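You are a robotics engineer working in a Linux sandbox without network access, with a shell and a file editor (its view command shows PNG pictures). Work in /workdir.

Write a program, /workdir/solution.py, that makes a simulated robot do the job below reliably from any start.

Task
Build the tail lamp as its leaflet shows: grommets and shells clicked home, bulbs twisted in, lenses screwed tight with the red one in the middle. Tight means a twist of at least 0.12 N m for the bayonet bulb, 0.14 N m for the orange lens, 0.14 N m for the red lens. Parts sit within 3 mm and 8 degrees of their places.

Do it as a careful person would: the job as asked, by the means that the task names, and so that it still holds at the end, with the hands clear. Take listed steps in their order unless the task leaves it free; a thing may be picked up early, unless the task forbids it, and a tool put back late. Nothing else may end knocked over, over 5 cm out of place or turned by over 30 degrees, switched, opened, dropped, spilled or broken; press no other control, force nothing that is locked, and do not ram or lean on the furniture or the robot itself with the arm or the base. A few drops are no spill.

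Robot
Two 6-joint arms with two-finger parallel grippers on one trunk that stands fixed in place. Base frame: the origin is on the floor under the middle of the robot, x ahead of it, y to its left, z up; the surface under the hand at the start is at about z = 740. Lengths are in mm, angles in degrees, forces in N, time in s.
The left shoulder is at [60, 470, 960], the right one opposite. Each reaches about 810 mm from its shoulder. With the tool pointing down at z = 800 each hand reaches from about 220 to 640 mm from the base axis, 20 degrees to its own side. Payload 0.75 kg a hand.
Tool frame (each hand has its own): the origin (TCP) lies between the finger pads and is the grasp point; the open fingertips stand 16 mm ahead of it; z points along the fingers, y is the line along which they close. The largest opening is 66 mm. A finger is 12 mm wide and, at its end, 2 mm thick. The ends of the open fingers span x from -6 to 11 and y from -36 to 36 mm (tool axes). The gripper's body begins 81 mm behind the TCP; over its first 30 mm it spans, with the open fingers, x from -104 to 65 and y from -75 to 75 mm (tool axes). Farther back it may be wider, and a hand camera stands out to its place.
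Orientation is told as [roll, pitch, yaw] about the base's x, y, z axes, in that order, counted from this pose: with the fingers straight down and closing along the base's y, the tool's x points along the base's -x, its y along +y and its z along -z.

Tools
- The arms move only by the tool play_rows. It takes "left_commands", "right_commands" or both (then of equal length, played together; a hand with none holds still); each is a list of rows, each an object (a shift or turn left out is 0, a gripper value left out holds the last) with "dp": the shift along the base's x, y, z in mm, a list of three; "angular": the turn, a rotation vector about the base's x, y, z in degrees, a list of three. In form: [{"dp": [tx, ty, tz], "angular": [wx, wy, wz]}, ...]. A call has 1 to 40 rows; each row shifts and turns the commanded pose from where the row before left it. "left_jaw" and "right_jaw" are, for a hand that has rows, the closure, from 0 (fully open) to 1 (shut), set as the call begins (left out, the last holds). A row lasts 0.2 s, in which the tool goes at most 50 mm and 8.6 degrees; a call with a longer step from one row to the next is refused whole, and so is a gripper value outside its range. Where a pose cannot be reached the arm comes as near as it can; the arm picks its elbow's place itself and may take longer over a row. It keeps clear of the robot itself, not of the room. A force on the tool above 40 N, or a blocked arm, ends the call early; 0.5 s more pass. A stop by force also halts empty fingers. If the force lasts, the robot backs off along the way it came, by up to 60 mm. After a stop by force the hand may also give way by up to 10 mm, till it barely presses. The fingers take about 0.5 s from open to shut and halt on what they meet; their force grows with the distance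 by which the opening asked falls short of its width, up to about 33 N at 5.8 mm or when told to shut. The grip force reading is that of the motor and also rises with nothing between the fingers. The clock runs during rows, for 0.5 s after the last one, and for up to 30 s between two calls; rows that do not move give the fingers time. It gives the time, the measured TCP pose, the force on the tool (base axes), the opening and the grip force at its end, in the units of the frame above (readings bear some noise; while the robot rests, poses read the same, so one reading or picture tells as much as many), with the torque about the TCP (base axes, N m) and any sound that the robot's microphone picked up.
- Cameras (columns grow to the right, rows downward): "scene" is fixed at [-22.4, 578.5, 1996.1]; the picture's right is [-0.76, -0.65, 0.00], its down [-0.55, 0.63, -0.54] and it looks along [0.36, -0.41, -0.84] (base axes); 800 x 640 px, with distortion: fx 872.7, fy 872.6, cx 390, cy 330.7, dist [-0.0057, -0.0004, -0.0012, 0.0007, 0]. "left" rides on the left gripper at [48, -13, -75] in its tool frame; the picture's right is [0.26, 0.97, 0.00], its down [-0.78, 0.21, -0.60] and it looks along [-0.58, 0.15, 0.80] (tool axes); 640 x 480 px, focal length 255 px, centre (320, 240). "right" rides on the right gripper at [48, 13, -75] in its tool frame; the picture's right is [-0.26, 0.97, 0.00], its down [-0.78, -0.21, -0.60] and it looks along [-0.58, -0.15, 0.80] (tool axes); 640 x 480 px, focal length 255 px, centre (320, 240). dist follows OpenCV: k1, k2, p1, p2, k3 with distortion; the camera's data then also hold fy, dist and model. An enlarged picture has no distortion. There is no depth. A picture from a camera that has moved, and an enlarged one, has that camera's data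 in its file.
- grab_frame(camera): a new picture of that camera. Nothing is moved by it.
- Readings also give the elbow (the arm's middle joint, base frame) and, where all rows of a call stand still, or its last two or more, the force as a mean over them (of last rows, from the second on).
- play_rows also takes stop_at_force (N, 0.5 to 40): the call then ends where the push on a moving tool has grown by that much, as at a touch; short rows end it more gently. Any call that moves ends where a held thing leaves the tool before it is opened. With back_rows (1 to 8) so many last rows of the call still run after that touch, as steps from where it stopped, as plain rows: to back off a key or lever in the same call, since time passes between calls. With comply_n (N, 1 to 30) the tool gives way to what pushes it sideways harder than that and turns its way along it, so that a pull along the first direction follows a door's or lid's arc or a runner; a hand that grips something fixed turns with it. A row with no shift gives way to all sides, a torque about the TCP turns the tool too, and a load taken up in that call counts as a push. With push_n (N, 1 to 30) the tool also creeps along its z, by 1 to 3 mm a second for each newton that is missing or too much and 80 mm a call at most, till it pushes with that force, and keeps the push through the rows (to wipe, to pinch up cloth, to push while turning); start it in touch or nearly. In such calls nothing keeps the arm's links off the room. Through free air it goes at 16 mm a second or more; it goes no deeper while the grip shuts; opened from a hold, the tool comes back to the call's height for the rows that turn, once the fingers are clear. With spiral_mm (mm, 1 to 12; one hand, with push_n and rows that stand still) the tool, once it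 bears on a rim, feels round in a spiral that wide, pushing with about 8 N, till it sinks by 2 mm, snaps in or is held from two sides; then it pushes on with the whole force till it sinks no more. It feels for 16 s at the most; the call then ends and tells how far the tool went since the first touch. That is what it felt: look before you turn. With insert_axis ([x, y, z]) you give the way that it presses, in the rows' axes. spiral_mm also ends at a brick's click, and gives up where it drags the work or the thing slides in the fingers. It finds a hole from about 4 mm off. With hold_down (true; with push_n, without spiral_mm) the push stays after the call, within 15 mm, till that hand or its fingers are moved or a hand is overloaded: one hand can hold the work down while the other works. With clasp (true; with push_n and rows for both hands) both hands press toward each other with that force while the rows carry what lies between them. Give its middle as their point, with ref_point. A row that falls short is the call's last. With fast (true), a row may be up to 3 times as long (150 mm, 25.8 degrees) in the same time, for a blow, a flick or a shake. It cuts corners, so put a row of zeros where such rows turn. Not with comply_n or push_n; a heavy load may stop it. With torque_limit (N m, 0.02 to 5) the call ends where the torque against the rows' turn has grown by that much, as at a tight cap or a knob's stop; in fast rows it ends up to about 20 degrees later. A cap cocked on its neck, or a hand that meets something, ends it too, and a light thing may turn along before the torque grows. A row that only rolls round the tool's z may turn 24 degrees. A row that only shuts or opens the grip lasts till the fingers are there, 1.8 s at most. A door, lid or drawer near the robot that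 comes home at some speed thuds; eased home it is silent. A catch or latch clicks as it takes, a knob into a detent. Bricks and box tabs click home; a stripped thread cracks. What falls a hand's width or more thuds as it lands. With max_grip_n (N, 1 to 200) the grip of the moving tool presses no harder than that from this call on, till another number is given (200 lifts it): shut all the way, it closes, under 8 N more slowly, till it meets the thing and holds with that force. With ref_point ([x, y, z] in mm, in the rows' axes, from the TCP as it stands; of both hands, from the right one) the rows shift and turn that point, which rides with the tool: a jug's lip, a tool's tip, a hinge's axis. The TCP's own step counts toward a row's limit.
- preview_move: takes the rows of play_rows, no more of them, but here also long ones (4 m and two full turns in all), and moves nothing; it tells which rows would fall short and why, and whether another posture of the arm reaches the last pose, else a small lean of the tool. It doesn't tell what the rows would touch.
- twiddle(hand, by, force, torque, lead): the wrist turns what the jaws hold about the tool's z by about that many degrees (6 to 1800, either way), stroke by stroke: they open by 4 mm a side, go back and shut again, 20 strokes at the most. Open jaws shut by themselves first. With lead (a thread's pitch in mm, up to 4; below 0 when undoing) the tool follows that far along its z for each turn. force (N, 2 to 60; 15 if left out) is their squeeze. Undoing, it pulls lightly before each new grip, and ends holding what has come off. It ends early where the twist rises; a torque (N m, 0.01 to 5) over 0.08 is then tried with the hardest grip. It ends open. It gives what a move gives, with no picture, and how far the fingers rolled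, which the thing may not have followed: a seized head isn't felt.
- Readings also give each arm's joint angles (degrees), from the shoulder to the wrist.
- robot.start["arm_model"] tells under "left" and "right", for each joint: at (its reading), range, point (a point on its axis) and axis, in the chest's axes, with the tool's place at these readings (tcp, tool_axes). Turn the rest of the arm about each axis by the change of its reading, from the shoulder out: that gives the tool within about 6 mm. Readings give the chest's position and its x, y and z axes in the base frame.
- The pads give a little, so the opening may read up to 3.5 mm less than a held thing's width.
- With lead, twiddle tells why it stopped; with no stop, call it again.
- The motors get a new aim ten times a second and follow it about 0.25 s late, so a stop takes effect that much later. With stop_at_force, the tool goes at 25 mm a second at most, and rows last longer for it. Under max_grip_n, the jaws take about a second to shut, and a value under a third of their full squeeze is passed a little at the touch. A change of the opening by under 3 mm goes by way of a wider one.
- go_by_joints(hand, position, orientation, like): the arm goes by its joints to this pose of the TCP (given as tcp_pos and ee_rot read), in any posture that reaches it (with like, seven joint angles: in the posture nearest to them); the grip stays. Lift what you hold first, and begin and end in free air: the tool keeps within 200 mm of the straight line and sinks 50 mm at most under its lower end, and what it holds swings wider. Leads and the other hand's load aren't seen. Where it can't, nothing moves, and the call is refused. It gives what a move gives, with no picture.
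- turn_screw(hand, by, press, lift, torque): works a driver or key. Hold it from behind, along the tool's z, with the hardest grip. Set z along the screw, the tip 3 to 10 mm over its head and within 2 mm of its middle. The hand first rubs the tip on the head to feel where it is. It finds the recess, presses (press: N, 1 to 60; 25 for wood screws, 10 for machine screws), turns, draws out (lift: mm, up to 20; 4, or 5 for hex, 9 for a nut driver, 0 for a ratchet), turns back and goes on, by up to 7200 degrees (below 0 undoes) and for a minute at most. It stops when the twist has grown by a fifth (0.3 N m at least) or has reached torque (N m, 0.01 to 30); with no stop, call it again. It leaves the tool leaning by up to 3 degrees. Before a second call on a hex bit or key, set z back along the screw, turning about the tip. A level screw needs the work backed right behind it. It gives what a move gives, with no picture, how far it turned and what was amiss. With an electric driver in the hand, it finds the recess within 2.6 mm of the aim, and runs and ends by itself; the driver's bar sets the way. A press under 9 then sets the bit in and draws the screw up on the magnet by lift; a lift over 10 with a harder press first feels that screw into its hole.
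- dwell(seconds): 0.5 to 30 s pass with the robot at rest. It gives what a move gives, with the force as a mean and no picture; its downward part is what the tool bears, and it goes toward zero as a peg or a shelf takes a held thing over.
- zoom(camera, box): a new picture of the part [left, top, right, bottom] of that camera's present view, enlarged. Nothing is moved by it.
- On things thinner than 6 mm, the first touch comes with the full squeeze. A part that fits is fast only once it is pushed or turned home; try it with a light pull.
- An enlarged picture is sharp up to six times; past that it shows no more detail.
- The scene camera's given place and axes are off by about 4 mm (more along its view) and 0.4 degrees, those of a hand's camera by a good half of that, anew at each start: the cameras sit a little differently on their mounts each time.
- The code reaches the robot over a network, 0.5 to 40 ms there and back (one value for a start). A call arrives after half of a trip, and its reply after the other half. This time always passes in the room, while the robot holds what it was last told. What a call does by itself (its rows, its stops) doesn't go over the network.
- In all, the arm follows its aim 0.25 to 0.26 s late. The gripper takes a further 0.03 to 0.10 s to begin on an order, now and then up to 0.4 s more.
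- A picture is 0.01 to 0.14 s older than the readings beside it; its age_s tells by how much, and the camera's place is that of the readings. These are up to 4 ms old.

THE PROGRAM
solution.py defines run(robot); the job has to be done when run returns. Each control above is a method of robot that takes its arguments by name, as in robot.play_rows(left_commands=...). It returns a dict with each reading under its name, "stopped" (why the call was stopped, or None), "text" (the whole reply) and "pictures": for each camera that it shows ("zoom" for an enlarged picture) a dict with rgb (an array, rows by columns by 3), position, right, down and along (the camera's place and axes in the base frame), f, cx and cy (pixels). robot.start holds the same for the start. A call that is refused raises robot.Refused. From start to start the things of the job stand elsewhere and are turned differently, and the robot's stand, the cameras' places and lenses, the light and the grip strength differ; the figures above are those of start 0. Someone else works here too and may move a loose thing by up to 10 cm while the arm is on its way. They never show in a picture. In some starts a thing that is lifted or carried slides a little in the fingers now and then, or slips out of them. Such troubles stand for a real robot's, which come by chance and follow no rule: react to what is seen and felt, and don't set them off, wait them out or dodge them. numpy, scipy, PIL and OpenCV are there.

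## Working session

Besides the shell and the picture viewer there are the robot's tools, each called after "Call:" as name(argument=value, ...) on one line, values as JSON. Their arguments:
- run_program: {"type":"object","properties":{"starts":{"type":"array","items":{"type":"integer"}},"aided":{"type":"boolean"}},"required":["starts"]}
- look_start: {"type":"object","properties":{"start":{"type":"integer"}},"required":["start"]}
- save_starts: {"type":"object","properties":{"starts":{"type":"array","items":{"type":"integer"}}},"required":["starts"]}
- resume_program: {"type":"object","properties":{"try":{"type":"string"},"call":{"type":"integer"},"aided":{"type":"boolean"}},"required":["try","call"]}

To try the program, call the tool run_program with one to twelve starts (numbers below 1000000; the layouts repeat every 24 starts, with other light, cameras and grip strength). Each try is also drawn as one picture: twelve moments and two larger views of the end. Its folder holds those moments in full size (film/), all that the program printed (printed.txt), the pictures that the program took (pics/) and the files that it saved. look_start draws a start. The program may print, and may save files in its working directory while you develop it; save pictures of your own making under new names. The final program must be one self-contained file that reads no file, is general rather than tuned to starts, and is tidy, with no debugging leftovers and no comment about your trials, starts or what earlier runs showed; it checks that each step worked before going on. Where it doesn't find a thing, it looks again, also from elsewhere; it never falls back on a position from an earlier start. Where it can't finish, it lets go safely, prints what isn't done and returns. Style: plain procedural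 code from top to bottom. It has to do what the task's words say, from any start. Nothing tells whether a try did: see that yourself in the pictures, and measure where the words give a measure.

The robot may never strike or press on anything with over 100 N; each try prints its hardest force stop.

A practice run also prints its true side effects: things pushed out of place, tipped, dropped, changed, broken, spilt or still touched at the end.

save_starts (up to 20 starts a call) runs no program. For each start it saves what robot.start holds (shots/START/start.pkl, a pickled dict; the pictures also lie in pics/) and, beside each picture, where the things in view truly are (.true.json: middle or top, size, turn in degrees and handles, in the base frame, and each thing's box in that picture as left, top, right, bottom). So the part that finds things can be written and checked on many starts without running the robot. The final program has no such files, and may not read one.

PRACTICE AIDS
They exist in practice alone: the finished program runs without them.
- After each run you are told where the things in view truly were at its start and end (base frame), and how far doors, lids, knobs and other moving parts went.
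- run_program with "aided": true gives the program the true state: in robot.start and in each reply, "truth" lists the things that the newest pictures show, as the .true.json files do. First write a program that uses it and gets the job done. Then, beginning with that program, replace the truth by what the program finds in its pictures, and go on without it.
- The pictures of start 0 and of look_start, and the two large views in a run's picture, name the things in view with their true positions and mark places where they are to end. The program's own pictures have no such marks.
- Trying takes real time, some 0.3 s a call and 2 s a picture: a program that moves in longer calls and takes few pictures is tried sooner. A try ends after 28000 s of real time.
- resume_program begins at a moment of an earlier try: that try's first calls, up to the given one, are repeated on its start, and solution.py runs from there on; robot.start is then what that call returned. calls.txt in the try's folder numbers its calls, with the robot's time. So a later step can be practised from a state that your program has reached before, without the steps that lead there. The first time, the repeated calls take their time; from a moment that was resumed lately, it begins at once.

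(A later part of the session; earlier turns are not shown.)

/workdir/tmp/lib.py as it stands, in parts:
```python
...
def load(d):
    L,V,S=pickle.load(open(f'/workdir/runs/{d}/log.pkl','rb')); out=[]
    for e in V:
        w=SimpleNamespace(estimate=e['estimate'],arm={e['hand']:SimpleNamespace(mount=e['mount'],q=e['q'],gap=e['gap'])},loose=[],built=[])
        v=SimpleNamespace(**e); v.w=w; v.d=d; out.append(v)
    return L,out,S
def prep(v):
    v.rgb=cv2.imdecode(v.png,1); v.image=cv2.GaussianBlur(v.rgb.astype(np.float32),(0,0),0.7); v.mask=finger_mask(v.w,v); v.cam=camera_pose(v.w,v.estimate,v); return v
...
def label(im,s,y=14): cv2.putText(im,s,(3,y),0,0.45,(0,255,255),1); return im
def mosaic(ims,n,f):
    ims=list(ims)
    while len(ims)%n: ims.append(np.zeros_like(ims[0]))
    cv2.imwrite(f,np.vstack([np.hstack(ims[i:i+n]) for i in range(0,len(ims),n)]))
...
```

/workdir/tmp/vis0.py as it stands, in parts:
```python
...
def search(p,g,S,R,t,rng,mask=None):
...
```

```bash
cd /workdir && cat src/b_vision.py src/dev.py build.sh final.py; cat tmp/gr2.py; cat tmp/plan2.py
```

```text
# ---------------------------------------------------------------- seeing
# A model is a table of edge samples: place (3), direction (3), outward normal (3) and the sign of the
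# change in brightness along that normal (0 where it may be either).

FINGER_HULLS = [[[8.4, -0.2, 15.7], [-1.1, -0.2, 15.7], [8.4, 2.2, 15.7], [-1.1, 2.2, 15.7],
                 [-28, 7, -58], [-28, 30, -58], [21, 28, -44], [21, 5, -44]],
                [[21, 5, -42], [21, 28, -42], [28, 5, -50], [28, 27, -50],
                 [20, 7, -72], [20, 30, -72], [-20, 7, -72], [-20, 30, -72]]]
SOCKETS = (82.0, 0.0, -82.0)
HOLES = (136.0, -136.0)


def camera_axes(picture):
    u, _, v = np.linalg.svd(np.array([picture["right"], picture["down"], picture["along"]]).T)
    return u @ v


def mount_pose(w, estimate, hand):
    """The camera's true place and axes in the tool frame."""
    arm, (place, axes) = estimate[ARM[hand]], w.arm[hand].mount
    return place + arm[9:12], turned(arm[12:15]) @ axes


def camera_pose(w, estimate, view):
    tcp, tool = true_pose(estimate, view.hand, view.q)
    place, axes = mount_pose(w, estimate, view.hand)
    return tcp + tool @ place, tool @ axes


def seen_from(camera, place, axes):
    """The pose of a thing in the camera's frame."""
    return camera[1].T @ (place - camera[0]), camera[1].T @ axes


def pixels(view, points):
    return points[..., :2] / np.maximum(points[..., 2:], 1) * view.f + view.centre


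def look(w, hand, box=None):
    """A picture of the hand's camera, or of a part of it, with the fingers masked."""
    if box is None:
        picture = w.robot.grab_frame(camera=hand)["pictures"][hand]
    else:
        picture = w.robot.zoom(camera=hand, box=box)["pictures"]["zoom"]
    arm = w.arm[hand]
    tool = camera_axes(picture) @ arm.mount[1].T
    view = SimpleNamespace(hand=hand, gap=arm.gap, rgb=picture["rgb"], f=picture["f"],
                           centre=np.array([picture["cx"], picture["cy"]]) - 0.5,
                           q=inverse(hand, picture["position"] - tool @ arm.mount[0], tool))
    view.image = cv2.GaussianBlur(view.rgb.astype(np.float32), (0, 0), 0.7)
    view.mask = finger_mask(w, view)
    return view


def finger_mask(w, view):
    place, axes = mount_pose(w, w.estimate, view.hand)
    mask = np.zeros(view.rgb.shape[:2], np.uint8)
    for side in (-1, 1):
        for hull in FINGER_HULLS:
            corners = pixels(view, ((np.array(hull) + [0, view.gap / 2, 0]) * [1, side, 1] - place) @ axes)
            cv2.fillConvexPoly(mask, cv2.convexHull(corners.astype(np.int32)), 1)
    return cv2.dilate(mask, np.ones((11, 11))) > 0


def circle(centre, radius, sign, count=48):
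    angle = (np.arange(count) + 0.5) * 2 * np.pi / count
    normal = np.c_[np.cos(angle), np.sin(angle), 0 * angle]
    return np.c_[centre + radius * normal, np.cross(UP, normal), normal, np.full(count, sign)]


def line(a, b, normal, sign, count):
    a, b = np.array(a, float), np.array(b, float)
    share = (np.arange(count)[:, None] + 0.5) / count
    return np.c_[a + share * (b - a), np.tile(np.r_[(b - a) / np.linalg.norm(b - a), normal, sign], (count, 1))]


def flanks(centre, radius, low, high, sign, eye, count=6):
    """The two outlines of an upright cylinder."""
    d = eye[:2] - centre[:2]
    out = []
    for side in (-1, 1):
        angle = np.arctan2(d[1], d[0]) + side * np.arccos(min(radius / np.linalg.norm(d), 1))
        normal = np.array([np.cos(angle), np.sin(angle), 0])
        out.append(line(np.r_[centre[:2], low] + radius * normal, np.r_[centre[:2], high] + radius * normal,
                        normal, sign, count))
    return np.vstack(out)


def hidden(points, eye, tubes, boxes=()):
    """Which points lie behind upright tubes (x, y, inner and outer radius, bottom, top) or boxes."""
    ray = eye - points
    ray[abs(ray) < 1e-9] = 1e-9
    clear = 0.3 / np.linalg.norm(ray, axis=1)
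    out = np.zeros(len(points), bool)
    for x, y, inner, outer, bottom, top in tubes:
        a, b = (bottom + 0.05 - points[:, 2]) / ray[:, 2], (top - 0.05 - points[:, 2]) / ray[:, 2]
        enter, leave = np.maximum(np.minimum(a, b), clear), np.minimum(np.maximum(a, b), 1)
        off = points[:, :2] - [x, y]
        nearest = np.clip(-(off * ray[:, :2]).sum(1) / (ray[:, :2] ** 2).sum(1), enter, leave)
        r0, r1, r2 = (np.linalg.norm(off + t[:, None] * ray[:, :2], axis=1) for t in (nearest, enter, leave))
        out |= (leave > enter) & (r0 < outer - 0.05) & (np.maximum(r1, r2) > inner + 0.05)
    for low, high in boxes:
        a, b = (np.array(low) + 0.05 - points) / ray, (np.array(high) - 0.05 - points) / ray
        out |= np.maximum(np.minimum(a, b).max(1), clear) < np.minimum(np.maximum(a, b).min(1), 1)
    return out


def projected(view, samples, pose):
    """Pixels and picture normals of the samples, and which of them are in sight."""
    points = samples[:, :3] @ pose[1].T + pose[0]
    at = pixels(view, points)
    along = pixels(view, points + 0.05 * samples[:, 3:6] @ pose[1].T) - at
    normal = np.c_[along[:, 1], -along[:, 0]] / (np.linalg.norm(along, axis=1)[:, None] + 1e-12)
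    outward = pixels(view, points + 0.05 * samples[:, 6:9] @ pose[1].T) - at
    normal *= np.sign((outward * normal).sum(1) + 1e-12)[:, None]
    size = np.array(view.mask.shape[::-1])
    inside = np.clip(at, 0, size - 1).astype(int)
    sight = (points[:, 2] > 5) & (at > 3).all(1) & (at < size - 4).all(1) & ~view.mask[inside[:, 1], inside[:, 0]]
    return at, normal, sight


def find_edges(view, at, normal, sign, reach):
    """The offset along each normal to the most likely edge, and its weight."""
    steps = np.arange(-reach - 1, reach + 1.01, 0.5)
    across = np.c_[-normal[:, 1], normal[:, 0]][:, None]
    spots = (at[:, None] + steps[None, :, None] * normal[:, None]).astype(np.float32)
    profile = sum(cv2.remap(view.image, (spots + k * across).astype(np.float32), None, cv2.INTER_LINEAR,
                            borderMode=cv2.BORDER_REPLICATE) for k in (-1, 0, 1)) / 3
    change = (profile[:, 2:] - profile[:, :-2]) / (2 * np.sqrt(profile.mean((1, 2), keepdims=True) + 4))
    slope = np.where(sign[:, None] == 0, np.sqrt((change ** 2).mean(2)), change.mean(2) * sign[:, None])
    steps = steps[1:-1]
    peak = (slope[:, 1:-1] >= slope[:, 2:]) & (slope[:, 1:-1] > slope[:, :-2])
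    score = peak * np.minimum(slope[:, 1:-1], 1) * np.exp(-0.85 * (steps[1:-1] / reach) ** 2)
    best, row = score.argmax(1) + 1, np.arange(len(at))
    a, b, c = slope[row, best - 1], slope[row, best], slope[row, best + 1]
    offset = steps[best] + np.clip(0.25 * (a - c) / np.minimum(a - 2 * b + c, -1e-6), -0.5, 0.5)
    return offset, (score.max(1) > 0.08) * np.clip(b / 0.6, 0, 1)


def fit(view, model, pose_of, mean, spread, reaches, start=None):
    """Fits parameters with a Gaussian prior to the edges; gives them, their spread and the share found."""
    x, prior = (mean if start is None else start).copy(), np.linalg.inv(spread)
    for reach in reaches:
        pose = pose_of(x)
        samples = model(-pose[1].T @ pose[0])
        at, normal, sight = projected(view, samples, pose)
        if sight.sum() < 12:
            return mean, spread, 0.0
        samples, at, normal = samples[sight], at[sight], normal[sight]
        offset, weight = find_edges(view, at, normal, samples[:, 9], reach)

        def shift(v):
            place, axes = pose_of(v)
            return (pixels(view, samples[:, :3] @ axes.T + place) * normal).sum(1)

        slope, step, miss = jacobian(shift, x), np.zeros(len(x)), offset
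        for scale in (reach / 2, reach / 3, reach / 4):
            trust = weight / (1 + (miss / scale) ** 2) / (reach / 2) ** 2
            information = prior + slope.T @ (slope * trust[:, None])
            step = np.linalg.solve(information, slope.T @ (trust * offset) + prior @ (mean - x))
            miss = offset - slope @ step
        x += step
    return x, np.linalg.inv(information), float(np.mean((weight > 0.2) & (abs(miss) < reach / 2)))


# ---------------------------------------------------------------- calibrating

def finger_model(w, view):
    camera = w.arm[view.hand].mount[0]
    out = []
    for side in (-1, 1):
        near, far, root, outer, ridge = (np.array([x, side * (view.gap / 2 + y), z]) for x, y, z in (
            (8.43, -0.24, 15.66), (-1.14, -0.24, 15.66), (-21.84, 5.47, -42), (8.43, 2.2, 15.66), (17.64, 22, -30)))
        out.append(line(outer + 0.04 * (ridge - outer), ridge, [0, side, 0], 1, 20))
        if view.gap / 2 - side * camera[1] > 12:
            out.append(line(0.8 * near + 0.2 * far, 0.2 * near + 0.8 * far, UP, 1, 8))
            out.append(line(far + 0.04 * (root - far), root, [-1, 0, 0.3], 1, 20))
    return np.vstack(out)


def gradient_field(view, blur):
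    """Brightness gradients, with strong and weak edges counting about alike."""
    grey = cv2.GaussianBlur(np.sqrt(view.image.mean(2) + 4), (0, 0), blur)
    field = np.dstack([cv2.Sobel(grey, -1, 1, 0), cv2.Sobel(grey, -1, 0, 1)]) / 8
    return field / (np.linalg.norm(field, axis=2, keepdims=True) + 0.25) * ~view.mask[..., None]


def search_camera(w, view, samples):
    """The best estimate among places of the camera on a grid round the present one."""
    place, axes = seen_from(mount_pose(w, w.estimate, view.hand), np.zeros(3), np.eye(3))
    shifts = np.mgrid[-7:7.1:0.7, -7:7.1:0.7, -8:8.1].reshape(3, -1).T
    normal = projected(view, samples, (place, axes))[1]
    at = pixels(view, (place - shifts @ axes.T)[:, None] + samples[:, :3] @ axes.T)
    score = (cv2.remap(gradient_field(view, 1.5), at.astype(np.float32), None, cv2.INTER_LINEAR) * normal).sum(2).mean(1)
    estimate = w.estimate.copy()
    estimate[ARM[view.hand]][9:12] += shifts[(score - 0.001 * (shifts ** 2).sum(1)).argmax()]
    return estimate


def calibrate_camera(w, view, search=False):
    """Learns from the fingers' outlines how the camera sits on the hand; tells whether they were found."""
    bare = SimpleNamespace(**{**vars(view), "mask": np.zeros_like(view.mask)})
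    samples = finger_model(w, view)
    estimate, spread, found = fit(bare, lambda eye: samples,
                                  lambda x: seen_from(mount_pose(w, x, view.hand), np.zeros(3), np.eye(3)),
                                  w.estimate, w.spread, (3, 3, 2, 2), search_camera(w, bare, samples) if search else None)
    if found > 0.75:
        w.estimate, w.spread = estimate, spread
        view.mask = finger_mask(w, view)
    return found > 0.75


def plate_model(eye, built=()):
    """The plate's edges in its own frame, less those behind the tubes in built."""
    out, tubes, boxes = [], list(built), [([-34.9, -155, -3.3], [34.9, 155, 0])]
    for s in (-1, 1):
        z = -3.3 * (s * eye[0] > 35)
        out.append(line([s * 34.87, -155, z], [s * 34.87, 155, z], [s, 0, 0], 1, 70))
        z = -3.3 * (s * eye[1] > 155)
        out.append(line([-35, s * 154.95, z], [35, s * 154.95, z], [0, s, 0], 1, 20))
        out.append(circle([0, s * 136, 0], 6.37, 0, 16))
        for y in (-41, 41):
            out.append(line([s * 30, y - 6, 3], [s * 30, y + 6, 3], [-s, 0, 0], -1, 8))
            out += [line([s * 31, y + k * 7, 3], [s * 46, y + k * 7, 3], [0, k, 0], -1, 8)
                    for k in (-1, 1) if k * (eye[1] - y) < 7]
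            boxes.append(([s * 38.5 - 8.5, y - 6.7, -20], [s * 38.5 + 8.5, y + 6.7, 2.7]))
    for y in SOCKETS:
        centre = np.array([0, y, 0.0])
        flange = circle([0, y, 3.72], 12.5, -1, 36)
        out += [circle([0, y, 8.34], 22.06, 1), flanks(centre, 2.03, 14, 22, 0, eye),
                flange[flange[:, 6:9] @ (eye - centre) < 0.1 * np.linalg.norm(eye - centre)]]
        tubes += [(0, y, 22.06, 24.6, 0, 8.34), (0, y, -1, 12.5, 0, 3.72), (0, y, -1, 6.2, 0, 12),
                  (0, y, -1, 1.8, 0, 26)]
    samples = np.vstack(out)
    return samples[~hidden(samples[:, :3], eye, tubes, boxes)]


def search_plate(w, view, field, yaws, span):
    """The best estimate among plate poses on a grid round the present one."""
    camera, plate = camera_pose(w, w.estimate, view), w.estimate[PLATE]
    grid = np.stack(np.meshgrid(*[np.arange(-span, span + 1, 3.0)] * 2, [0.0]), -1).reshape(-1, 3)
    best, estimate = -np.inf, w.estimate.copy()
    for yaw in plate[3] + yaws:
        pose = seen_from(camera, plate[:3], rz(yaw))
        samples = plate_model(-pose[1].T @ pose[0])
        samples = samples[samples[:, 9] != 0][::2]
        normal = projected(view, samples, pose)[1] * samples[:, 9:]
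        at = pixels(view, (grid @ camera[1])[:, None] + (samples[:, :3] @ pose[1].T + pose[0]))
        score = (cv2.remap(field, at.astype(np.float32), None, cv2.INTER_LINEAR) * normal).sum((1, 2))
        if score.max() > best:
            best, estimate[PLATE] = score.max(), np.r_[plate[:3] + grid[score.argmax()], yaw]
    return estimate


def sight_plate(w, view, reaches, start=None):
    """Improves the estimate of the arm and the plate by one picture; gives the share of edges found."""
    size, plate, held = len(w.estimate), w.estimate[PLATE], w.arm[view.hand].held
    cover = w.built + ([thing(held.kind, tip_place(w, view.hand, held.tip))] if held else [])
    built = [tube_round(thing(part.kind, (part.place - plate[:3]) @ rz(plate[3])), 1) for part in cover]

    def pose_of(x):
        place, axes = camera_pose(w, x, view)
        camera = place + x[size:size + 3], turned(x[size + 3:]) @ axes
        return seen_from(camera, x[PLATE][:3], rz(x[PLATE][3]))

    spread = np.diag(np.r_[np.zeros(size), [0.2] * 3, [0.12] * 3] ** 2)
    spread[:size, :size] = w.spread
    spread[ARM[view.hand], ARM[view.hand]] += np.diag(ARM_DRIFT) ** 2
    x, spread, found = fit(view, lambda eye: plate_model(eye, built), pose_of, np.r_[w.estimate, np.zeros(6)],
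                           spread, reaches, None if start is None else np.r_[start, np.zeros(6)])
    if found > 0.55:
        w.estimate, w.spread = x[:size], spread[:size, :size]
    return found


def find_plate(w, hand):
    """Looks from one place after another till the hand's camera has made out the fingers and the plate."""
    side = -SIDE[hand]
    for x, y, z, swing in ((430, 70, 930, 30), (400, 20, 950, 0), (470, 120, 950, 50), (380, 130, 990, 10)):
        point = np.array([x, side * y, z], float)
        carry(w, hand, point, bearing(hand, point) + side * swing, 20, **jaw(hand, OPENING))
        view = look(w, hand)
        if calibrate_camera(w, view, search=True):
            span = 120 if w.spread[PLATE, PLATE][0, 0] > 900 else 36
            start = search_plate(w, view, gradient_field(view, 2.0), np.arange(-12, 13, 3.0), span)
            if sight_plate(w, view, (10, 8, 8, 5, 5, 3, 3, 2), start) > 0.55:
                return
    raise Trouble("the base plate was not found")


def calibrate(w, hand):
    """Shows the plate to one hand's camera from several sides."""
    side = -SIDE[hand]
    find_plate(w, hand)
    for x, y, z, swing, tilt, gap in ((-15, 90, 75, 60, 0, 54), (-15, 110, 55, -55, 0, 60), (0, -60, 60, 0, 35, 66),
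                                      (-10, 20, 50, 30, 25, 54)):
        point = on_plate(w, x, side * y, z)
        carry(w, hand, point, bearing(hand, point) + side * swing, tilt, level=835, **jaw(hand, gap))
        view = look(w, hand)
        calibrate_camera(w, view)
        found = sight_plate(w, view, (12, 8, 8, 5, 3, 2, 2))
        P('calibrate', hand, '%.2f' % found)


def park(w, hand):
    point = np.array([300.0, -SIDE[hand] * 420, 930.0])
    carry(w, hand, point, bearing(hand, point), 0, level=880)


def call_on(w, hand):
    """Clears the way for this hand."""
    if w.working != hand:
        park(w, w.working)
    w.working = hand


# ---- development harness
import pickle, traceback, sys, time, os, copy
np.set_printoptions(precision=1, suppress=True, linewidth=200)
LOG, VIEWS, SNAP, TRUE = [], [], {}, {}
RESUME = globals().get('RESUME')
class Rec:
    def __init__(s, robot): s._r = robot; s.start = s.last = robot.start; s.Refused = robot.Refused; s.n = 0; s.t = 0; s.truth = robot.start.get('truth', [])
    def __getattr__(s, name):
        def call(**kw):
            r = getattr(s._r, name)(**kw); s.n += 1; s.t = r.get('time', s.t); s.truth = r.get('truth', s.truth); s.last = r if 'left_grasp_force' in r else s.last
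            LOG.append((s.n, name, {k: (len(v) if k.endswith('commands') else v) for k, v in kw.items()}, {k: v for k, v in r.items() if k not in ('pictures', 'text', 'truth')}))
            if r.get('stopped'): P('STOPPED', r['stopped'])
            if r.get('heard'): P('HEARD', r['heard'])
            return r
        return call
def P(*a):
    print('[%d %.0fs]' % (REC.n, REC.t), *a, file=OUT, flush=True)
def truth_of(kind, place):
    word = dict(grommet='mount', spring='coil', shell='holder', reflector='chrome', bulb='bayonet').get(kind.name, kind.name.replace('rivet disc', 'brown'))
    T = sorted([t for t in REC.truth if t['name'].startswith(word)], key=lambda t: apart(np.array(t['centre']), place))
    return 'TRUE %s tilt %s' % (T[0]['centre'], T[0]['tilt']) if T else ''
def snapshot(w, step, kind, y):
    index = [(a, b.name, c) for a, b, c in leaflet()].index((step, kind.name, y))
    d = copy.copy(w); d.robot = None; SNAP[index] = (REC.n, pickle.dumps(d))
    P('==== STEP', index, step.__name__, kind.name, y)
def resumed(robot, w, to_do):
    if not RESUME: return w, to_do[:globals().get('LAST')]
    n, blob = pickle.load(open('/workdir/runs/%s/log.pkl' % RESUME[0], 'rb'))[2][RESUME[1]]
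    w = pickle.loads(blob); w.robot = robot; robot.n = n; K = {k.name: k for k in ALL_KINDS}
    for p in w.loose + w.built: p.kind = K[p.kind.name]
    return w, to_do[RESUME[1]:globals().get('LAST')]
def study(w, hand, lost, place):
    for swing in (0, 50):
        heading = bearing(hand, place) + swing * SIDE[hand]
        for tilt in range(0, 45, 5):
            point = np.r_[place[:2], TABLE + 190] - rz(heading)[:, 0] * 190 * np.tan(np.radians(tilt + 12))
            if within_reach(joints_for(w, hand, point, heading, tilt)):
                carry(w, hand, point, heading, tilt, **jaw(hand, OPENING))
                look(w, hand); look(w, hand, WIDE)
                P('LOST', [k.name for k in lost], place, [(t['name'], t['centre'], t['tilt'], t['yaw']) for t in REC.truth if t['tilt'] > 3 or t['name'].split()[-1] == lost[0].name.split()[-1]])
                break
_look = look
def look(w, hand, box=None):
    v = _look(w, hand, box); held = w.arm[hand].held
    VIEWS.append(dict(n=REC.n, hand=hand, gap=v.gap, f=v.f, centre=v.centre, q=v.q, box=box, estimate=w.estimate.copy(), truth=REC.truth, tag=TRUE.get('tag'),
                      held=held and (held.kind.name, held.tip.copy(), held.tilt, held.roll), built=[(p.kind.name, p.place) for p in w.built], loose=[(p.kind.name, p.place) for p in w.loose],
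                      png=cv2.imencode('.jpg', v.rgb, [1, 97, cv2.IMWRITE_JPEG_SAMPLING_FACTOR, cv2.IMWRITE_JPEG_SAMPLING_FACTOR_444])[1], mount=w.arm[hand].mount, caller=[f.name for f in traceback.extract_stack()[-5:-1]]))
    return v
_job = globals().get('job') or run
def run(robot):
    global OUT, REC
    OUT = open('notes.txt', 'w'); REC = Rec(robot)
    try:
        _job(REC)
    except Exception:
        traceback.print_exc(file=OUT); print(traceback.format_exc().splitlines()[-1])
    pickle.dump((LOG, VIEWS, SNAP), open('log.pkl', 'wb'))
#!/bin/bash
cd /workdir; cat src/a_base.py src/b_vision.py src/c_parts.py src/d_plan.py src/e_find.py "$@" > solution.py; python3 -c "import solution"
import re
s=''.join(open(f'/workdir/src/{f}.py').read() for f in ('a_base','b_vision','c_parts','d_plan','e_find','f_job'))
out=[]
for l in s.split('\n'):
    if re.match(r'\s*(P|study)\(',l) or l.endswith('# DEV'): continue
    if l.endswith('  # DEDENT'): l=l[4:-10]
    l=re.sub(r'^(\s*)found = (sight_plate\(w, (look|view, \(12))',r'\1\2',l)
    l=l.replace('except Trouble as trouble:','except Trouble:')
    out.append(l)
open('/workdir/solution.py','w').write('\n'.join(out))
from lib import *
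G=SimpleNamespace(**vars(GROMMET)); G.rings=[(3,16,1),(8.8,16,0),(11,14,0)]; G.tubes=[(-1,10.8,4.3,13.9),(-1,8.6,13,15.9)]
ims=[]
for v in pickle.load(open('grom.pkl','rb')):
    prep(v); K=SimpleNamespace(**vars(G)); K.grip=11.5 if v.d<'030' else 10.5
    held=SimpleNamespace(kind=K,tip=v.held[1],tilt=v.held[2],roll=v.held[3]); mount=mount_pose(v.w,v.estimate,v.hand)
    def pose_of(x):
        place,axes=seen_from(mount,*in_tool(held,x)); return place,axes*(1+x[5])
    model=lambda eye: part_model(K,eye)
    m,x=settle(v,model,pose_of,[0.8,0.4,2,4,2,0.01],[np.array([0,0,0,more,0,0]) for more in range(-28,29,4)],grid(np.arange(-6,6.1,0.5),[-.4,0,.4],np.arange(-8,5,0.7)),[0.01,0.02,0.01,0.003,0.003,1])
    big=np.linalg.norm(x[:3])>2.5 or abs(x[3])>7
    if big or len(sys.argv)>1: print(v.d[1:3],v.d[-2:],v.n,v.hand[0],'t%d'%held.tilt,x[:5].round(1),'%.3f %.2f'%(x[5],m),v.drift[0].round(1),v.drift[1].round(1))
    if big:
        pose=pose_of(x); v.rgb=(255*(v.rgb/255.)**0.75).astype(np.uint8); ims.append(label(draw(v,model(-pose[1].T@pose[0]),pose,size=300),'%s %d p%.0f'%(v.d[-2:],v.n,x[3])))
mosaic(ims[:20],5,'gr2.png')
exec(open('/workdir/tmp/lib.py').read())
import json
src=open('/workdir/tmp/plan.py').read(); exec(src[src.index('def layout'):src.index("if __name__")])
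for s in range(int(sys.argv[1]),24,2):
    w=SimpleNamespace(estimate=np.r_[np.zeros(32),495,25,766,0],loose=layout(s),built=[],working='right'); w.loose+=[thing(ORANGE_LENS,[640,-350,740])]*(sum(p.kind is ORANGE_LENS for p in w.loose)<2); w.holders=[p.place for p in w.loose if p.kind.stands[0]>TABLE]; out=[]; t0=time.time()
    for kinds,ys in (([GROMMET]*2,HOLES[::-1]),([SPRING]*3,SOCKETS[::-1]),([DISC]*3,SOCKETS[::-1]),([SHELL]*3,SOCKETS[::-1]),([REFLECTOR]*3,SOCKETS),([BULB]*3,SOCKETS),([ORANGE_LENS,RED_LENS,ORANGE_LENS],SOCKETS)):
        for k,y in zip(kinds,ys):
            g=on_plate(w,0,y,k.seat); txt=''
            for it in range(3):
                if not any(u.kind is k for u in w.loose): txt+='?'; break
                c=plan_fetch(w,k,g)
                if not c: txt+='--'; break
                w.working=c.hand; txt+='%s%d'%(c.hand[0],c.tilt)+('!%d'%(c.merit+c.tilt/5) if c.merit+c.tilt/5<3 else ''); w.loose=without(w.loose,c.part)
                if c.goal is g: break
                w.loose.append(thing(c.part.kind,c.goal)); txt+='>%s %d,%d>'%(c.part.kind.name,*c.goal[:2])
            out.append(txt); w.built.append(thing(k,g))
        out.append('|')
    print(s,' '.join(out),'%.0fs'%(time.time()-t0),flush=True)
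```

```bash
cd /workdir && for d in runs/030_*; do echo "== $d"; grep -n -E "HEARD.*pop" $d/notes.txt | while IFS=: read n rest; do awk -v n=$n 'NR<=n && /==== STEP/{s=$0} END{print s}' $d/notes.txt; sed -n "$((n-3)),$((n+1))p" $d/notes.txt | cut -c1-170; done; done
```

```text
== runs/030_start25
[31 64s] ==== STEP 0 put_in grommet -136.0
[49 89s]   sink [-0.2 -1.   0.7] 2.2 20.4
[50 90s] HEARD snap
[50 90s]   sink [-0.1 -0.6  0.2] 4.1 20.4
[51 91s] HEARD pop
[53 92s] seated? grommet [0.6 0.  1.2] merit 1.66 
== runs/030_start29
[406 506s] ==== STEP 16 put_in reflector 82.0
[425 535s]   sink [ 0.8 -0.2  4.4] 1.3 41.9
[426 536s]   sink [1.3 0.7 3.6] 1.2 41.9
[427 537s]   sink [0.5 1.  1.4] 2.4 41.9
[428 538s] HEARD pop
[428 538s]   sink [-0.5 -0.4  0.3] 0.6 41.9
[611 773s] ==== STEP 23 tighten bulb 0.0
[613 778s] over left 15 plate 0.91
[620 785s]  shut [ 0.9  0.1 -2.2] 17.3 0.5 23.2
[621 787s]   turn 10 [-1.1  0.4 -1. ] 1.1 22.9 0.02
[622 788s] HEARD pop
[622 788s]   turn 20 [-0.5  0.1 -1.3] 0.6 23.2 0.06
== runs/030_start34
[633 820s] ==== STEP 25 put_in orange lens 82.0
[644 840s] plate 0.97 tilt 44 q [ 52.1  59.1  39.9   9.7  38.5 -20.6]
[645 840s] held orange lens near [-0.1 -0.7 -0.3 -0.3  1.7] -0.002 1.00 far [-2.2  0.2 -0.1  4.4 -1.3] 0.000 0.96
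[654 849s] held orange lens near [ 0.4  0.4  0.1 -0.3  1. ] 0.001 0.75 far [ -6.    0.3   2.5 -10.6  -2.3] 0.003 1.10
[657 852s] HEARD pop
[660 854s] held orange lens near [-2.   0.   0.5 -3.1  0.1] 0.000 1.53 far [-3.   0.4  0.4 -4.9  0.8] 0.001 1.63
== runs/030_start35
== runs/030_start36
[386 500s] ==== STEP 16 put_in reflector 82.0
[406 532s]   sink [0.5 0.2 6. ] 0.2 42.1
[407 533s]   sink [0.4 0.2 2.9] 1.1 42.1
[408 534s]   sink [0.8 0.4 1.7] 1.2 42.1
[409 535s] HEARD pop
[409 535s]   sink [-1.5 -1.5 -4.2] 1.3 42.1
[452 593s] ==== STEP 18 put_in reflector -82.0
[471 618s]   sink [-0.3  0.4  6.9] 0.8 40.8
[472 619s]   sink [-0.2  0.2  5.5] 0.9 40.8
[473 620s]   sink [0.2 0.7 3.9] 1.6 40.8
[474 621s] HEARD pop
[474 621s]   sink [1.7 1.4 3.2] 1.2 40.8
== runs/030_start37
== runs/030_start38
[415 515s] ==== STEP 16 put_in reflector 82.0
[435 544s] held reflector near [ 0.3 -0.1 -0.1 -0.1  0.2] -0.001 1.20 far [ 0.5 -0.1 -0.2 -0.1  0.2] -0.000 1.19
[437 546s]   sink [-0.3  0.4  6. ] 0.6 41.2
[438 547s]   sink [0.3 1.3 6.6] 1.1 41.2
[439 548s] HEARD pop
[439 548s]   sink [-0.3 -0.6  4.2] 2.8 41.2
== runs/030_start40
== runs/030_start41
== runs/030_start42
[373 486s] ==== STEP 16 put_in reflector 82.0
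[395 517s]   sink [0.8 0.6 3.2] 4.3 41.3
[395 517s]   feel [0.8 0. ]
[396 518s]   sink [0.3 0.  3.2] 3.8 41.3
[397 519s] HEARD pop
[397 519s]   sink [-0.1 -0.8 -2. ] 0.7 41.3
== runs/030_start44
== runs/030_start46
```

```bash
cd /workdir && for d in runs/030_*; do echo "== $d"; awk '/==== STEP/{ if(line!="") print line; line=""; t=($6=="tighten"); if(t) line=$7" "$8" "$9": "} t&&/ turn /{a[++k]=$NF} t&&/ turn /{line=line" "sprintf("%.2f",$NF)} END{print line}' $d/notes.txt | awk '{n=NF; s=$1" "$2" "$3" n="n-3" :"; for(i=(n-7>4?n-7:4);i<=n;i++) s=s" "$i; print s}'; done
```

```text
== runs/030_start25
   n=-3 :
== runs/030_start29
bulb 82.0 : n=9 : 0.00 0.04 0.01 0.05 0.12 0.11 0.18 0.23
bulb 0.0 : n=10 : 0.06 0.00 0.04 0.04 0.11 0.12 0.24 0.20
bulb -82.0 : n=9 : 0.07 0.03 0.01 0.02 0.07 0.07 0.22 0.23
orange lens -82.0: n=50 : 0.03 0.07 0.07 -0.01 0.02 0.12 0.26 0.52
red lens 0.0: n=52 : 0.04 0.02 0.05 0.05 0.12 0.21 0.20 0.28
orange lens 82.0: n=58 : 0.06 0.05 0.00 0.06 0.07 0.12 0.23 0.28
== runs/030_start34
bulb 82.0 : n=11 : 0.02 0.06 0.12 0.19 0.19 0.16 0.22 0.23
bulb 0.0 : n=11 : 0.00 0.03 0.08 0.09 0.18 0.13 0.24 0.26
bulb -82.0 : n=9 : 0.05 -0.01 0.03 -0.03 0.05 0.05 0.11 0.31
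orange lens -82.0: n=48 : 0.04 0.03 0.03 0.01 0.00 0.07 0.22 0.29
red lens 0.0: n=52 : 0.00 0.03 0.01 0.04 0.06 0.03 0.29 0.39
orange lens 82.0: n=49 : 0.06 0.04 0.01 0.05 0.07 0.15 0.25 0.27
== runs/030_start35
bulb 82.0 : n=8 : 0.01 0.03 0.01 0.01 0.07 0.09 0.17 0.25
bulb 0.0 : n=13 : 0.11 0.14 0.19 0.20 0.18 0.17 0.20 0.21
bulb -82.0 : n=10 : 0.04 0.05 0.00 0.00 0.09 0.11 0.20 0.20
orange lens -82.0: n=49 : 0.01 0.02 0.02 0.04 0.03 0.14 0.21 0.31
red lens 0.0: n=51 : 0.03 0.02 0.02 0.07 0.07 0.11 0.27 0.24
orange lens 82.0: n=50 : 0.01 0.02 0.01 0.03 0.16 0.20 0.25 0.25
== runs/030_start36
bulb 82.0 : n=9 : 0.00 -0.02 0.04 0.05 0.08 0.15 0.22 0.18
bulb 0.0 : n=14 : 0.07 0.13 0.16 0.14 0.15 0.17 0.13 0.27
bulb -82.0 : n=10 : 0.04 0.05 0.07 0.12 0.13 0.18 0.20 0.23
orange lens -82.0: n=49 : 0.07 0.05 0.01 0.06 0.03 0.14 0.20 0.29
red lens 0.0: n=68 : 0.00 0.08 0.16 0.01 0.10 0.21 0.20 0.29
orange lens 82.0: n=70 : 0.04 0.04 0.08 0.04 0.14 0.21 0.25 0.29
== runs/030_start37
   n=-3 :
== runs/030_start38
bulb 82.0 : n=9 : 0.00 0.04 -0.02 0.05 0.04 0.12 0.19 0.22
bulb 0.0 : n=9 : 0.03 0.04 0.02 0.03 0.06 0.18 0.18 0.24
bulb -82.0 : n=10 : -0.01 0.05 0.07 0.01 0.10 0.10 0.19 0.23
orange lens -82.0: n=51 : 0.03 0.06 -0.01 0.08 0.19 0.21 0.24 0.28
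red lens 0.0: n=51 : 0.08 0.07 0.04 0.05 0.05 0.11 0.21 0.27
orange lens 82.0: n=55 : 0.05 0.04 0.18 -0.02 0.14 0.18 0.28 0.57
== runs/030_start40
bulb 82.0 : n=10 : 0.05 0.05 0.09 0.09 0.13 0.18 0.14 0.27
bulb 0.0 : n=10 : 0.03 0.02 0.01 0.09 0.16 0.20 0.17 0.24
bulb -82.0 : n=9 : 0.02 0.01 0.05 0.05 0.09 0.15 0.23 0.24
orange lens -82.0: n=49 : 0.06 0.06 0.00 0.03 0.02 0.11 0.25 0.49
red lens 0.0: n=53 : 0.06 0.04 0.06 0.04 0.07 0.24 0.22 0.30
orange lens 82.0: n=55 : 0.05 0.06 0.06 0.00 0.03 0.10 0.23 0.25
== runs/030_start41
bulb 82.0 : n=8 : 0.02 0.01 -0.02 0.02 0.04 0.10 0.10 0.30
bulb 0.0 : n=9 : 0.07 0.03 0.04 0.05 0.08 0.13 0.20 0.24
bulb -82.0 : n=10 : 0.02 0.01 -0.01 0.02 0.09 0.09 0.22 0.24
orange lens -82.0: n=49 : 0.01 0.02 0.03 0.04 0.04 0.14 0.22 0.28
red lens 0.0: n=59 : 0.06 -0.01 0.03 0.16 0.20 0.19 0.26 0.32
orange lens 82.0: n=48 : 0.06 0.06 0.02 0.03 0.03 0.06 0.17 0.30
== runs/030_start42
bulb 82.0 : n=14 : 0.15 0.11 0.17 0.20 0.17 0.20 0.17 0.26
bulb 0.0 : n=9 : 0.02 0.01 -0.01 0.06 0.10 0.11 0.24 0.21
bulb -82.0 : n=12 : 0.01 0.03 0.09 0.13 0.13 0.20 0.17 0.26
orange lens -82.0: n=51 : 0.04 0.05 0.06 0.01 0.20 0.23 0.23 0.26
red lens 0.0: n=52 : 0.02 0.01 0.02 0.06 0.14 0.16 0.23 0.25
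orange lens 82.0: n=50 : 0.02 0.01 0.06 0.02 0.05 0.14 0.22 0.27
== runs/030_start44
bulb 82.0 : n=11 : 0.05 0.06 0.10 0.12 0.13 0.15 0.14 0.27
bulb 0.0 : n=9 : 0.03 0.04 0.06 0.05 0.10 0.18 0.21 0.22
bulb -82.0 : n=17 : 0.17 0.16 0.18 0.19 0.15 0.15 0.21 0.21
orange lens -82.0: n=49 : 0.06 0.02 0.05 0.04 0.02 0.09 0.27 0.30
red lens 0.0: n=52 : 0.00 0.03 0.02 0.04 0.08 0.07 0.26 0.28
orange lens 82.0: n=49 : -0.01 0.04 0.04 0.01 0.03 0.07 0.22 0.28
== runs/030_start46
   n=-3 :
```

```bash
cd /workdir && ls runs | tr '\n' ' ' | cut -c1-3000; echo; grep -h "locate" runs/02[2-9]*/notes.txt runs/030*/notes.txt | python3 -c "
import sys,re,collections,numpy as np
D=collections.defaultdict(list)
for l in sys.stdin:
    m=re.search(r'locate (.*?) (left|right) tilt \S+ \S+ \[(.*?)\] \[(.*?)\] merit (\S+)',l)
    if not m: continue
    p=np.array(m[3].split(),float); D[m[1]].append((p[2],float(m[5])))
for k,v in D.items():
    v=np.array(v); g=v[v[:,1]>=1.0,0]; print(k,len(v),'low merit',(v[:,1]<1).sum(),np.percentile(g,[0,2,10,50,90,98,100]).round(1))
"; grep -n "locate" runs/02[2-9]*/notes.txt runs/030*/notes.txt | awk '{for(i=1;i<=NF;i++) if($i=="merit" && $(i+1)<1.0) print}' | cut -c1-220
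```

```text
003_start4 004_start14 005_start4 006_start4 007_start15 007_start21 007_start4 007_start9 008_start21 009_start15 009_start9 010_start9 011_start0 011_start3 011_start9 012_start9 013_start9 014_start9 015_start9 016_start0 016_start9 017_start0 017_start21 017_start9 018_start0 018_start21 018_start9 019_start0 019_start21 019_start9 020_start9 021_start9 022_start0 023_start1 023_start10 023_start11 023_start12 023_start15 023_start16 023_start18 023_start2 023_start5 023_start6 023_start7 023_start8 024_start1 024_start2 024_start5 025_start1 026_start1 026_start2 026_start3 026_start4 026_start5 026_start6 027_start24 027_start26 027_start27 027_start28 027_start30 027_start31 027_start32 027_start33 027_start39 027_start42 027_start43 027_start47 028_start33 029_start33 030_start25 030_start29 030_start34 030_start35 030_start36 030_start37 030_start38 030_start40 030_start41 030_start42 030_start44 030_start46 

grommet 108 low merit 0 [739.4 739.7 740.2 749.8 750.2 750.7 751.2]
spring 92 low merit 1 [739.3 739.4 739.8 746.7 748.3 748.6 748.9]
rivet disc 60 low merit 0 [751.8 752.6 754.6 755.2 756.2 756.5 756.6]
shell 61 low merit 1 [745.5 746.7 748.2 749.  750.1 750.7 751.1]
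reflector 62 low merit 2 [736.9 738.1 739.1 740.4 741.6 741.8 743.1]
bulb 65 low merit 0 [741.5 741.9 742.5 743.7 744.8 745.3 745.6]
orange lens 42 low merit 0 [737.8 738.  738.4 739.9 741.2 742.  742.9]
red lens 23 low merit 1 [738.4 738.5 739.  739.8 740.8 740.9 740.9]
runs/024_start2/notes.txt:84:[222 295s] locate spring left tilt 2 [390.8 352.4 748. ] [5.6 0.  0. ] merit 0.02 TRUE [422.0, 327.0, 755.0] tilt 0
runs/024_start5/notes.txt:36:[113 177s] locate grommet left tilt 2 [364.4  31.  740. ] [-5.6  1.4  0. ] merit 0.00 
runs/027_start24/notes.txt:58:[172 272s] locate spring left tilt 32 32 [350.2 296.8 748.5] [-0.4 -4.   0.5] merit 0.14 TRUE [370.0, 313.0, 755.0] tilt 0
runs/027_start27/notes.txt:358:[699 922s] locate red lens right tilt 26 26 [ 637.3 -134.4  739.8] [ 2.8  2.3 -0.2] merit 0.40 TRUE [610.0, -97.0, 774.0] tilt 0
runs/027_start33/notes.txt:247:[462 580s] locate reflector right tilt 11 11 [ 556.2 -156.5  740. ] [-0.7  0.   0. ] merit 0.00 TRUE [526.0, -218.0, 747.0] tilt 0
runs/027_start47/notes.txt:221:[430 580s] locate reflector right tilt 23 23 [ 536.9 -170.   740. ] [0.7 2.1 0. ] merit -0.00 TRUE [456.0, -165.0, 747.0] tilt 0
runs/030_start38/notes.txt:141:[304 396s] locate shell left tilt 29 29 [620.9 374.7 747.8] [-3.6 -2.6 -0.2] merit 0.18 TRUE [603.0, 357.0, 767.0] tilt 0
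```

```bash
cd /workdir && cat tmp/lib.py; sed -n 1,200p runs/030_start25/notes.txt | grep -n -A12 "locate spring" | cut -c1-200 | head -70
```

```text
import sys,pickle,glob,time,os; sys.path.insert(0,'/workdir')
for f in ('a_base','b_vision','c_parts','d_plan','e_find'): exec(open(f'/workdir/src/{f}.py').read())
np.set_printoptions(precision=2,suppress=True,linewidth=200)
NM = {'coil': SPRING, 'brown': DISC, 'holder': SHELL, 'chrome': REFLECTOR, 'bayonet': BULB, 'orange': ORANGE_LENS, 'red': RED_LENS, 'mounting': GROMMET}
def load(d):
    L,V,S=pickle.load(open(f'/workdir/runs/{d}/log.pkl','rb')); out=[]
    for e in V:
        w=SimpleNamespace(estimate=e['estimate'],arm={e['hand']:SimpleNamespace(mount=e['mount'],q=e['q'],gap=e['gap'])},loose=[],built=[])
        v=SimpleNamespace(**e); v.w=w; v.d=d; out.append(v)
    return L,out,S
def prep(v):
    v.rgb=cv2.imdecode(v.png,1); v.image=cv2.GaussianBlur(v.rgb.astype(np.float32),(0,0),0.7); v.mask=finger_mask(v.w,v); v.cam=camera_pose(v.w,v.estimate,v); return v
def draw(v,samples,pose,reach=3,size=400,half=None):
    at,normal,sight=projected(v,samples,pose); im=v.rgb[...,::-1].copy()
    off,wt=find_edges(v,at,normal,samples[:,9],reach)
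    c=(at.min(0)+at.max(0))/2; h=half or (at.max(0)-at.min(0)).max()/2*1.15; s=size/2/h
    M=np.array([[s,0,size/2-s*c[0]],[0,s,size/2-s*c[1]]]); im=cv2.warpAffine(im,M,(size,size),flags=cv2.INTER_CUBIC)
    im=(255*(im/255.)**0.75).astype(np.uint8)
    for a,k,o,t in zip(at,sight,off,wt):
        if k: cv2.circle(im,tuple(((M@np.r_[a,1])*16).astype(int)),16,(0,255,0) if t>.2 and abs(o)<reach/2 else (0,0,255),-1,cv2.LINE_AA,4)
    return im
def label(im,s,y=14): cv2.putText(im,s,(3,y),0,0.45,(0,255,255),1); return im
def mosaic(ims,n,f):
    ims=list(ims)
    while len(ims)%n: ims.append(np.zeros_like(ims[0]))
    cv2.imwrite(f,np.vstack([np.hstack(ims[i:i+n]) for i in range(0,len(ims),n)]))
def truths(V):
    T = []
    for v in V:
        for t in v.truth:
            k = NM.get(t['name'].split()[0])
            if k and not any(np.linalg.norm(u.place[:2] - t['centre'][:2]) < 3 and u.kind is k for u in T): T.append(thing(k, np.r_[t['centre'][:2], k.stands[0]]))
    B = sorted([t.place for t in T if t.kind is BULB], key=lambda p: -p[1]); dd = B[-1] - B[0]; dd *= 45 / np.linalg.norm(dd)
    for i in range(2, 5):
        p = B[0] + i * dd
        if not any(np.linalg.norm(u.place[:2] - p[:2]) < 9 for u in T): T.append(thing(BULB if i < 3 else GROMMET, np.r_[p[:2], 744 if i < 3 else 750]))
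    return T
60:[129 189s] locate spring left tilt 32 32 [371.3 235.3 748. ] [-0.1 -0.7 -0. ] merit 1.58 TRUE [370.0, 238.0, 755.0] tilt 0
61-[134 194s] at part True [ 0.  -0.4  0.6] 1.0
62-[135 196s] shut 16.8 [-0.2 -0.6  0.5] -0.2
63-[138 202s] plate 0.94 tilt 32 q [50.9 58.1 47.1 -1.1 43.6  0.5]
64-[139 202s] held spring near [ 0.5  0.2 -0.9 -0.  -0. ] -0.002 1.19 far [-0.2  0.1 -0.2 -4.  -0. ] 0.009 1.32
65-[145 208s]   sink [-0.5  0.4  4.1] 1.2 16.8
66-[146 209s]   sink [-0.5  0.4  2.6] 0.6 16.8
67-[147 210s]   sink [ 0.1 -0.4  0.1] 1.8 16.8
68-[150 213s] seated? spring [ 3.7 -3.2 -0.5] merit 1.28 TRUE [495.0, -57.0, 777.0] tilt 0
69-[150 213s] TROUBLE the spring is not in its place
70-[156 220s] LOST ['spring'] [493.1 -59.4 802.1] [('coil spring', [338.0, 288.0, 755.0], 0, -57.0), ('coil spring', [495.0, -57.0, 777.0], 0, -48.0), ('coil spring', [403.0, 187.0, 755.0], 0, 83.0)]
71-[159 223s] LOST ['spring'] [493.1 -59.4 802.1] [('coil spring', [338.0, 288.0, 755.0], 0, -57.0), ('coil spring', [495.0, -57.0, 777.0], 0, -48.0), ('coil spring', [403.0, 187.0, 755.0], 0, 83.0)]
72-[202 309s] over right 3 plate 0.91
--
75:[206 318s] locate spring left tilt 14 14 [404.3 184.2 747.7] [ 0.7 -1.6 -0.3] merit 1.69 TRUE [403.0, 187.0, 755.0] tilt 0
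76-[211 323s] at part True [ 0.5 -0.   0.3] 1.3
77-[212 325s] shut 16.0 [-0.6  0.5  0.2] 0.4
78-[215 330s] plate 0.91 tilt 14 q [46.1 56.3 45.9 -0.9 64.6  0.4]
79-[216 330s] held spring near [-0.5  0.4 -1.   0.   0. ] 0.005 1.34 far [-1.1  0.3 -0.3  0.   0. ] -0.003 1.35
80-[219 334s]   sink [-0.1  0.1  7.7] 0.2 16.0
81-[220 335s]   sink [ 0.9 -1.1  7.2] 1.1 16.0
82-[221 336s]   sink [-0.5 -1.4  6.1] 0.3 16.0
83-[222 336s]   sink [-0.1 -0.2  3.9] 0.8 16.0
84-[223 337s]   sink [-0.3  0.3  2.1] 1.7 16.0
85-[224 338s]   sink [ 0.4 -0.4  1.2] 2.8 16.0
86-[225 339s]   sink [ 0.3 -0.2 -0.5] 0.9 16.0
87-[228 342s] seated? spring [ 1.3  0.1 -1.1] merit 1.60 TRUE [495.0, 25.0, 777.0] tilt 0
--
89:[230 346s] locate spring left tilt 2 2 [340.5 285.3 743.9] [ 1.4 -1.3 -4.1] merit 1.57 TRUE [338.0, 288.0, 755.0] tilt 0
90-[234 351s] at part False [0.8 0.  3.1] 7.3
91:[237 355s] locate spring left tilt 2 2 [341.7 285.  741.1] [ 1.2 -0.3  1.1] merit 1.48 TRUE [338.0, 288.0, 755.0] tilt 0
92-[241 361s] at part False [ 1.2 -0.2  3.7] 11.1
93:[244 365s] locate spring left tilt 2 2 [342.5 284.7 739.7] [ 0.8 -0.3 -0.3] merit 1.50 TRUE [338.0, 288.0, 755.0] tilt 0
94-[247 369s] at part False [ 1.  -0.7  5.1] 6.3
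95:[250 373s] locate spring left tilt 2 2 [341.7 285.  741.4] [-0.9  0.3  1.4] merit 1.49 TRUE [338.0, 288.0, 755.0] tilt 0
96-[254 378s] at part False [-0.2  1.3  3.3] 12.9
97:[257 382s] locate spring left tilt 2 2 [342.6 284.9 739.6] [ 0.9 -0.1 -0.4] merit 1.46 TRUE [338.0, 288.0, 755.0] tilt 0
98-[260 387s] at part False [ 0.1 -0.1  5. ] 9.8
99:[263 391s] locate spring left tilt 2 2 [342.9 284.6 739.5] [ 0.3 -0.2 -0.5] merit 1.49 TRUE [338.0, 288.0, 755.0] tilt 0
100-[266 395s] at part False [0.5 0.4 4.9] 9.2
101:[269 399s] locate spring left tilt 2 2 [343.  284.7 739.3] [ 0.1  0.1 -0.7] merit 1.49 TRUE [339.0, 288.0, 755.0] tilt 0
102-[272 403s] at part False [ 0.7 -0.1  5.2] 8.4
103-[273 405s] TROUBLE no spring could be picked up
104:[278 412s] locate spring left tilt 2 2 [343.1 284.5 739.9] [ 0.1 -0.3 -0.1] merit 1.47 TRUE [339.0, 288.0, 755.0] tilt 0
105-[282 417s] at part False [-0.5 -0.4  4.8] 15.6
106:[285 421s] locate spring left tilt 2 2 [344.  283.9 739.4] [ 1.  -0.5 -0.6] merit 1.45 TRUE [339.0, 287.0, 755.0] tilt 0
107-[289 426s] at part False [ 2.2 -1.6  5.1] 11.3
108:[292 430s] locate spring left tilt 2 2 [345.5 282.2 740.7] [ 1.4 -1.7  0.7] merit 1.48 TRUE [341.0, 285.0, 755.0] tilt 0
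109-[297 436s] at part False [ 1.8 -1.6  3.9] 15.6
110:[300 441s] locate spring left tilt 2 2 [345.6 282.2 740.1] [0.1 0.  0.1] merit 1.43 TRUE [342.0, 285.0, 755.0] tilt 0
111-[304 446s] at part False [-0.2  1.4  4.3] 11.5
112:[307 450s] locate spring left tilt 2 2 [346.5 281.9 740.1] [ 0.9 -0.4  0.1] merit 1.46 TRUE [342.0, 285.0, 755.0] tilt 0
113-[310 454s] at part False [-1.   0.6  4.4] 6.1
114:[313 458s] locate spring left tilt 2 2 [346.6 281.8 739.6] [ 0.2 -0.1 -0.4] merit 1.51 TRUE [342.0, 285.0, 755.0] tilt 0
115-[317 464s] at part False [ 1.1 -0.7  5. ] 12.4
116:[320 468s] locate spring left tilt 2 2 [347.3 281.2 739.9] [ 0.7 -0.6 -0.1] merit 1.50 TRUE [343.0, 284.0, 755.0] tilt 0
117-[324 473s] at part False [ 1.  -0.6  4.8] 9.3
118-[325 475s] TROUBLE no spring could be picked up
119:[330 481s] locate spring left tilt 2 2 [347.6 280.6 739.3] [ 0.3 -0.6 -0.7] merit 1.49 TRUE [343.0, 284.0, 755.0] tilt 0
120-[334 487s] at part False [ 0.3 -0.   5.1] 16.3
121:[337 491s] locate spring left tilt 2 2 [348.6 280.5 739.9] [ 0.9 -0.1 -0.1] merit 1.50 TRUE [344.0, 284.0, 755.0] tilt 0
122-[341 496s] at part False [ 1.1 -1.5  4.7] 10.3
123:[344 500s] locate spring left tilt 2 2 [347.7 280.5 741.5] [-0.9 -0.   1.5] merit 1.49 TRUE [344.0, 284.0, 755.0] tilt 0
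124-[348 505s] at part False [0.2 0.1 3.2] 8.3
125:[351 510s] locate spring left tilt 2 2 [348.5 280.3 739.8] [ 0.8 -0.2 -0.2] merit 1.47 TRUE [344.0, 284.0, 755.0] tilt 0
126-[355 515s] at part False [ 0.4 -0.5  4.7] 11.8
127:[358 519s] locate spring left tilt 2 2 [349.3 280.  740.2] [ 0.8 -0.3  0.2] merit 1.46 TRUE [345.0, 283.0, 755.0] tilt 0
128-[362 524s] at part False [ 1.9 -1.   4.5] 9.7
129:[365 528s] locate spring left tilt 2 2 [351. 278. 740.] [ 1.6 -1.9 -0. ] merit 1.47 TRUE [347.0, 281.0, 755.0] tilt 0
130-[369 534s] at part False [0.5 0.3 4.7] 13.9
```

```bash
cd /workdir/tmp && cat > sur.py <<'E'
from lib import *
import re
ims=[]; seen={}
keep=[]
for d in sorted(os.listdir('/workdir/runs')):
    if d<'026' or not os.path.exists(f'/workdir/runs/{d}/log.pkl'): continue
    L,V,S=load(d); notes=open(f'/workdir/runs/{d}/notes.txt').read()
    for v in V:
        if 'grasp' in v.caller and 'locate' in v.caller:
            m=re.search(r'\[%d \d+s\] locate (.*?) (left|right) tilt \S+ \S+ \[(.*?)\] \[(.*?)\] merit (\S+)'%v.n,notes)
            if not m: continue
            v.kind=m[1]; v.place=np.array(m[3].split(),float); v.prior=v.place-np.array(m[4].split(),float); v.merit=float(m[5])
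            if v.kind in ('spring','rivet disc','shell','grommet','bulb') and v.merit>=1:
                if d=='030_start25' and v.n>240: continue
                v.truth=None; keep.append(v)
pickle.dump(keep,open('loc.pkl','wb')); print(len(keep))
import random; random.seed(1)
for k in ('spring','rivet disc','shell','grommet','bulb'):
    for v in random.sample([v for v in keep if v.kind==k],6):
        prep(v); ims.append(label(cv2.resize(v.rgb[...,::-1].copy(),(240,180)),'%s %s %.0f'%(v.d[-2:],k,v.place[2])))
mosaic(ims,6,'sur.png')
E
python3 sur.py
```

```text
358
```

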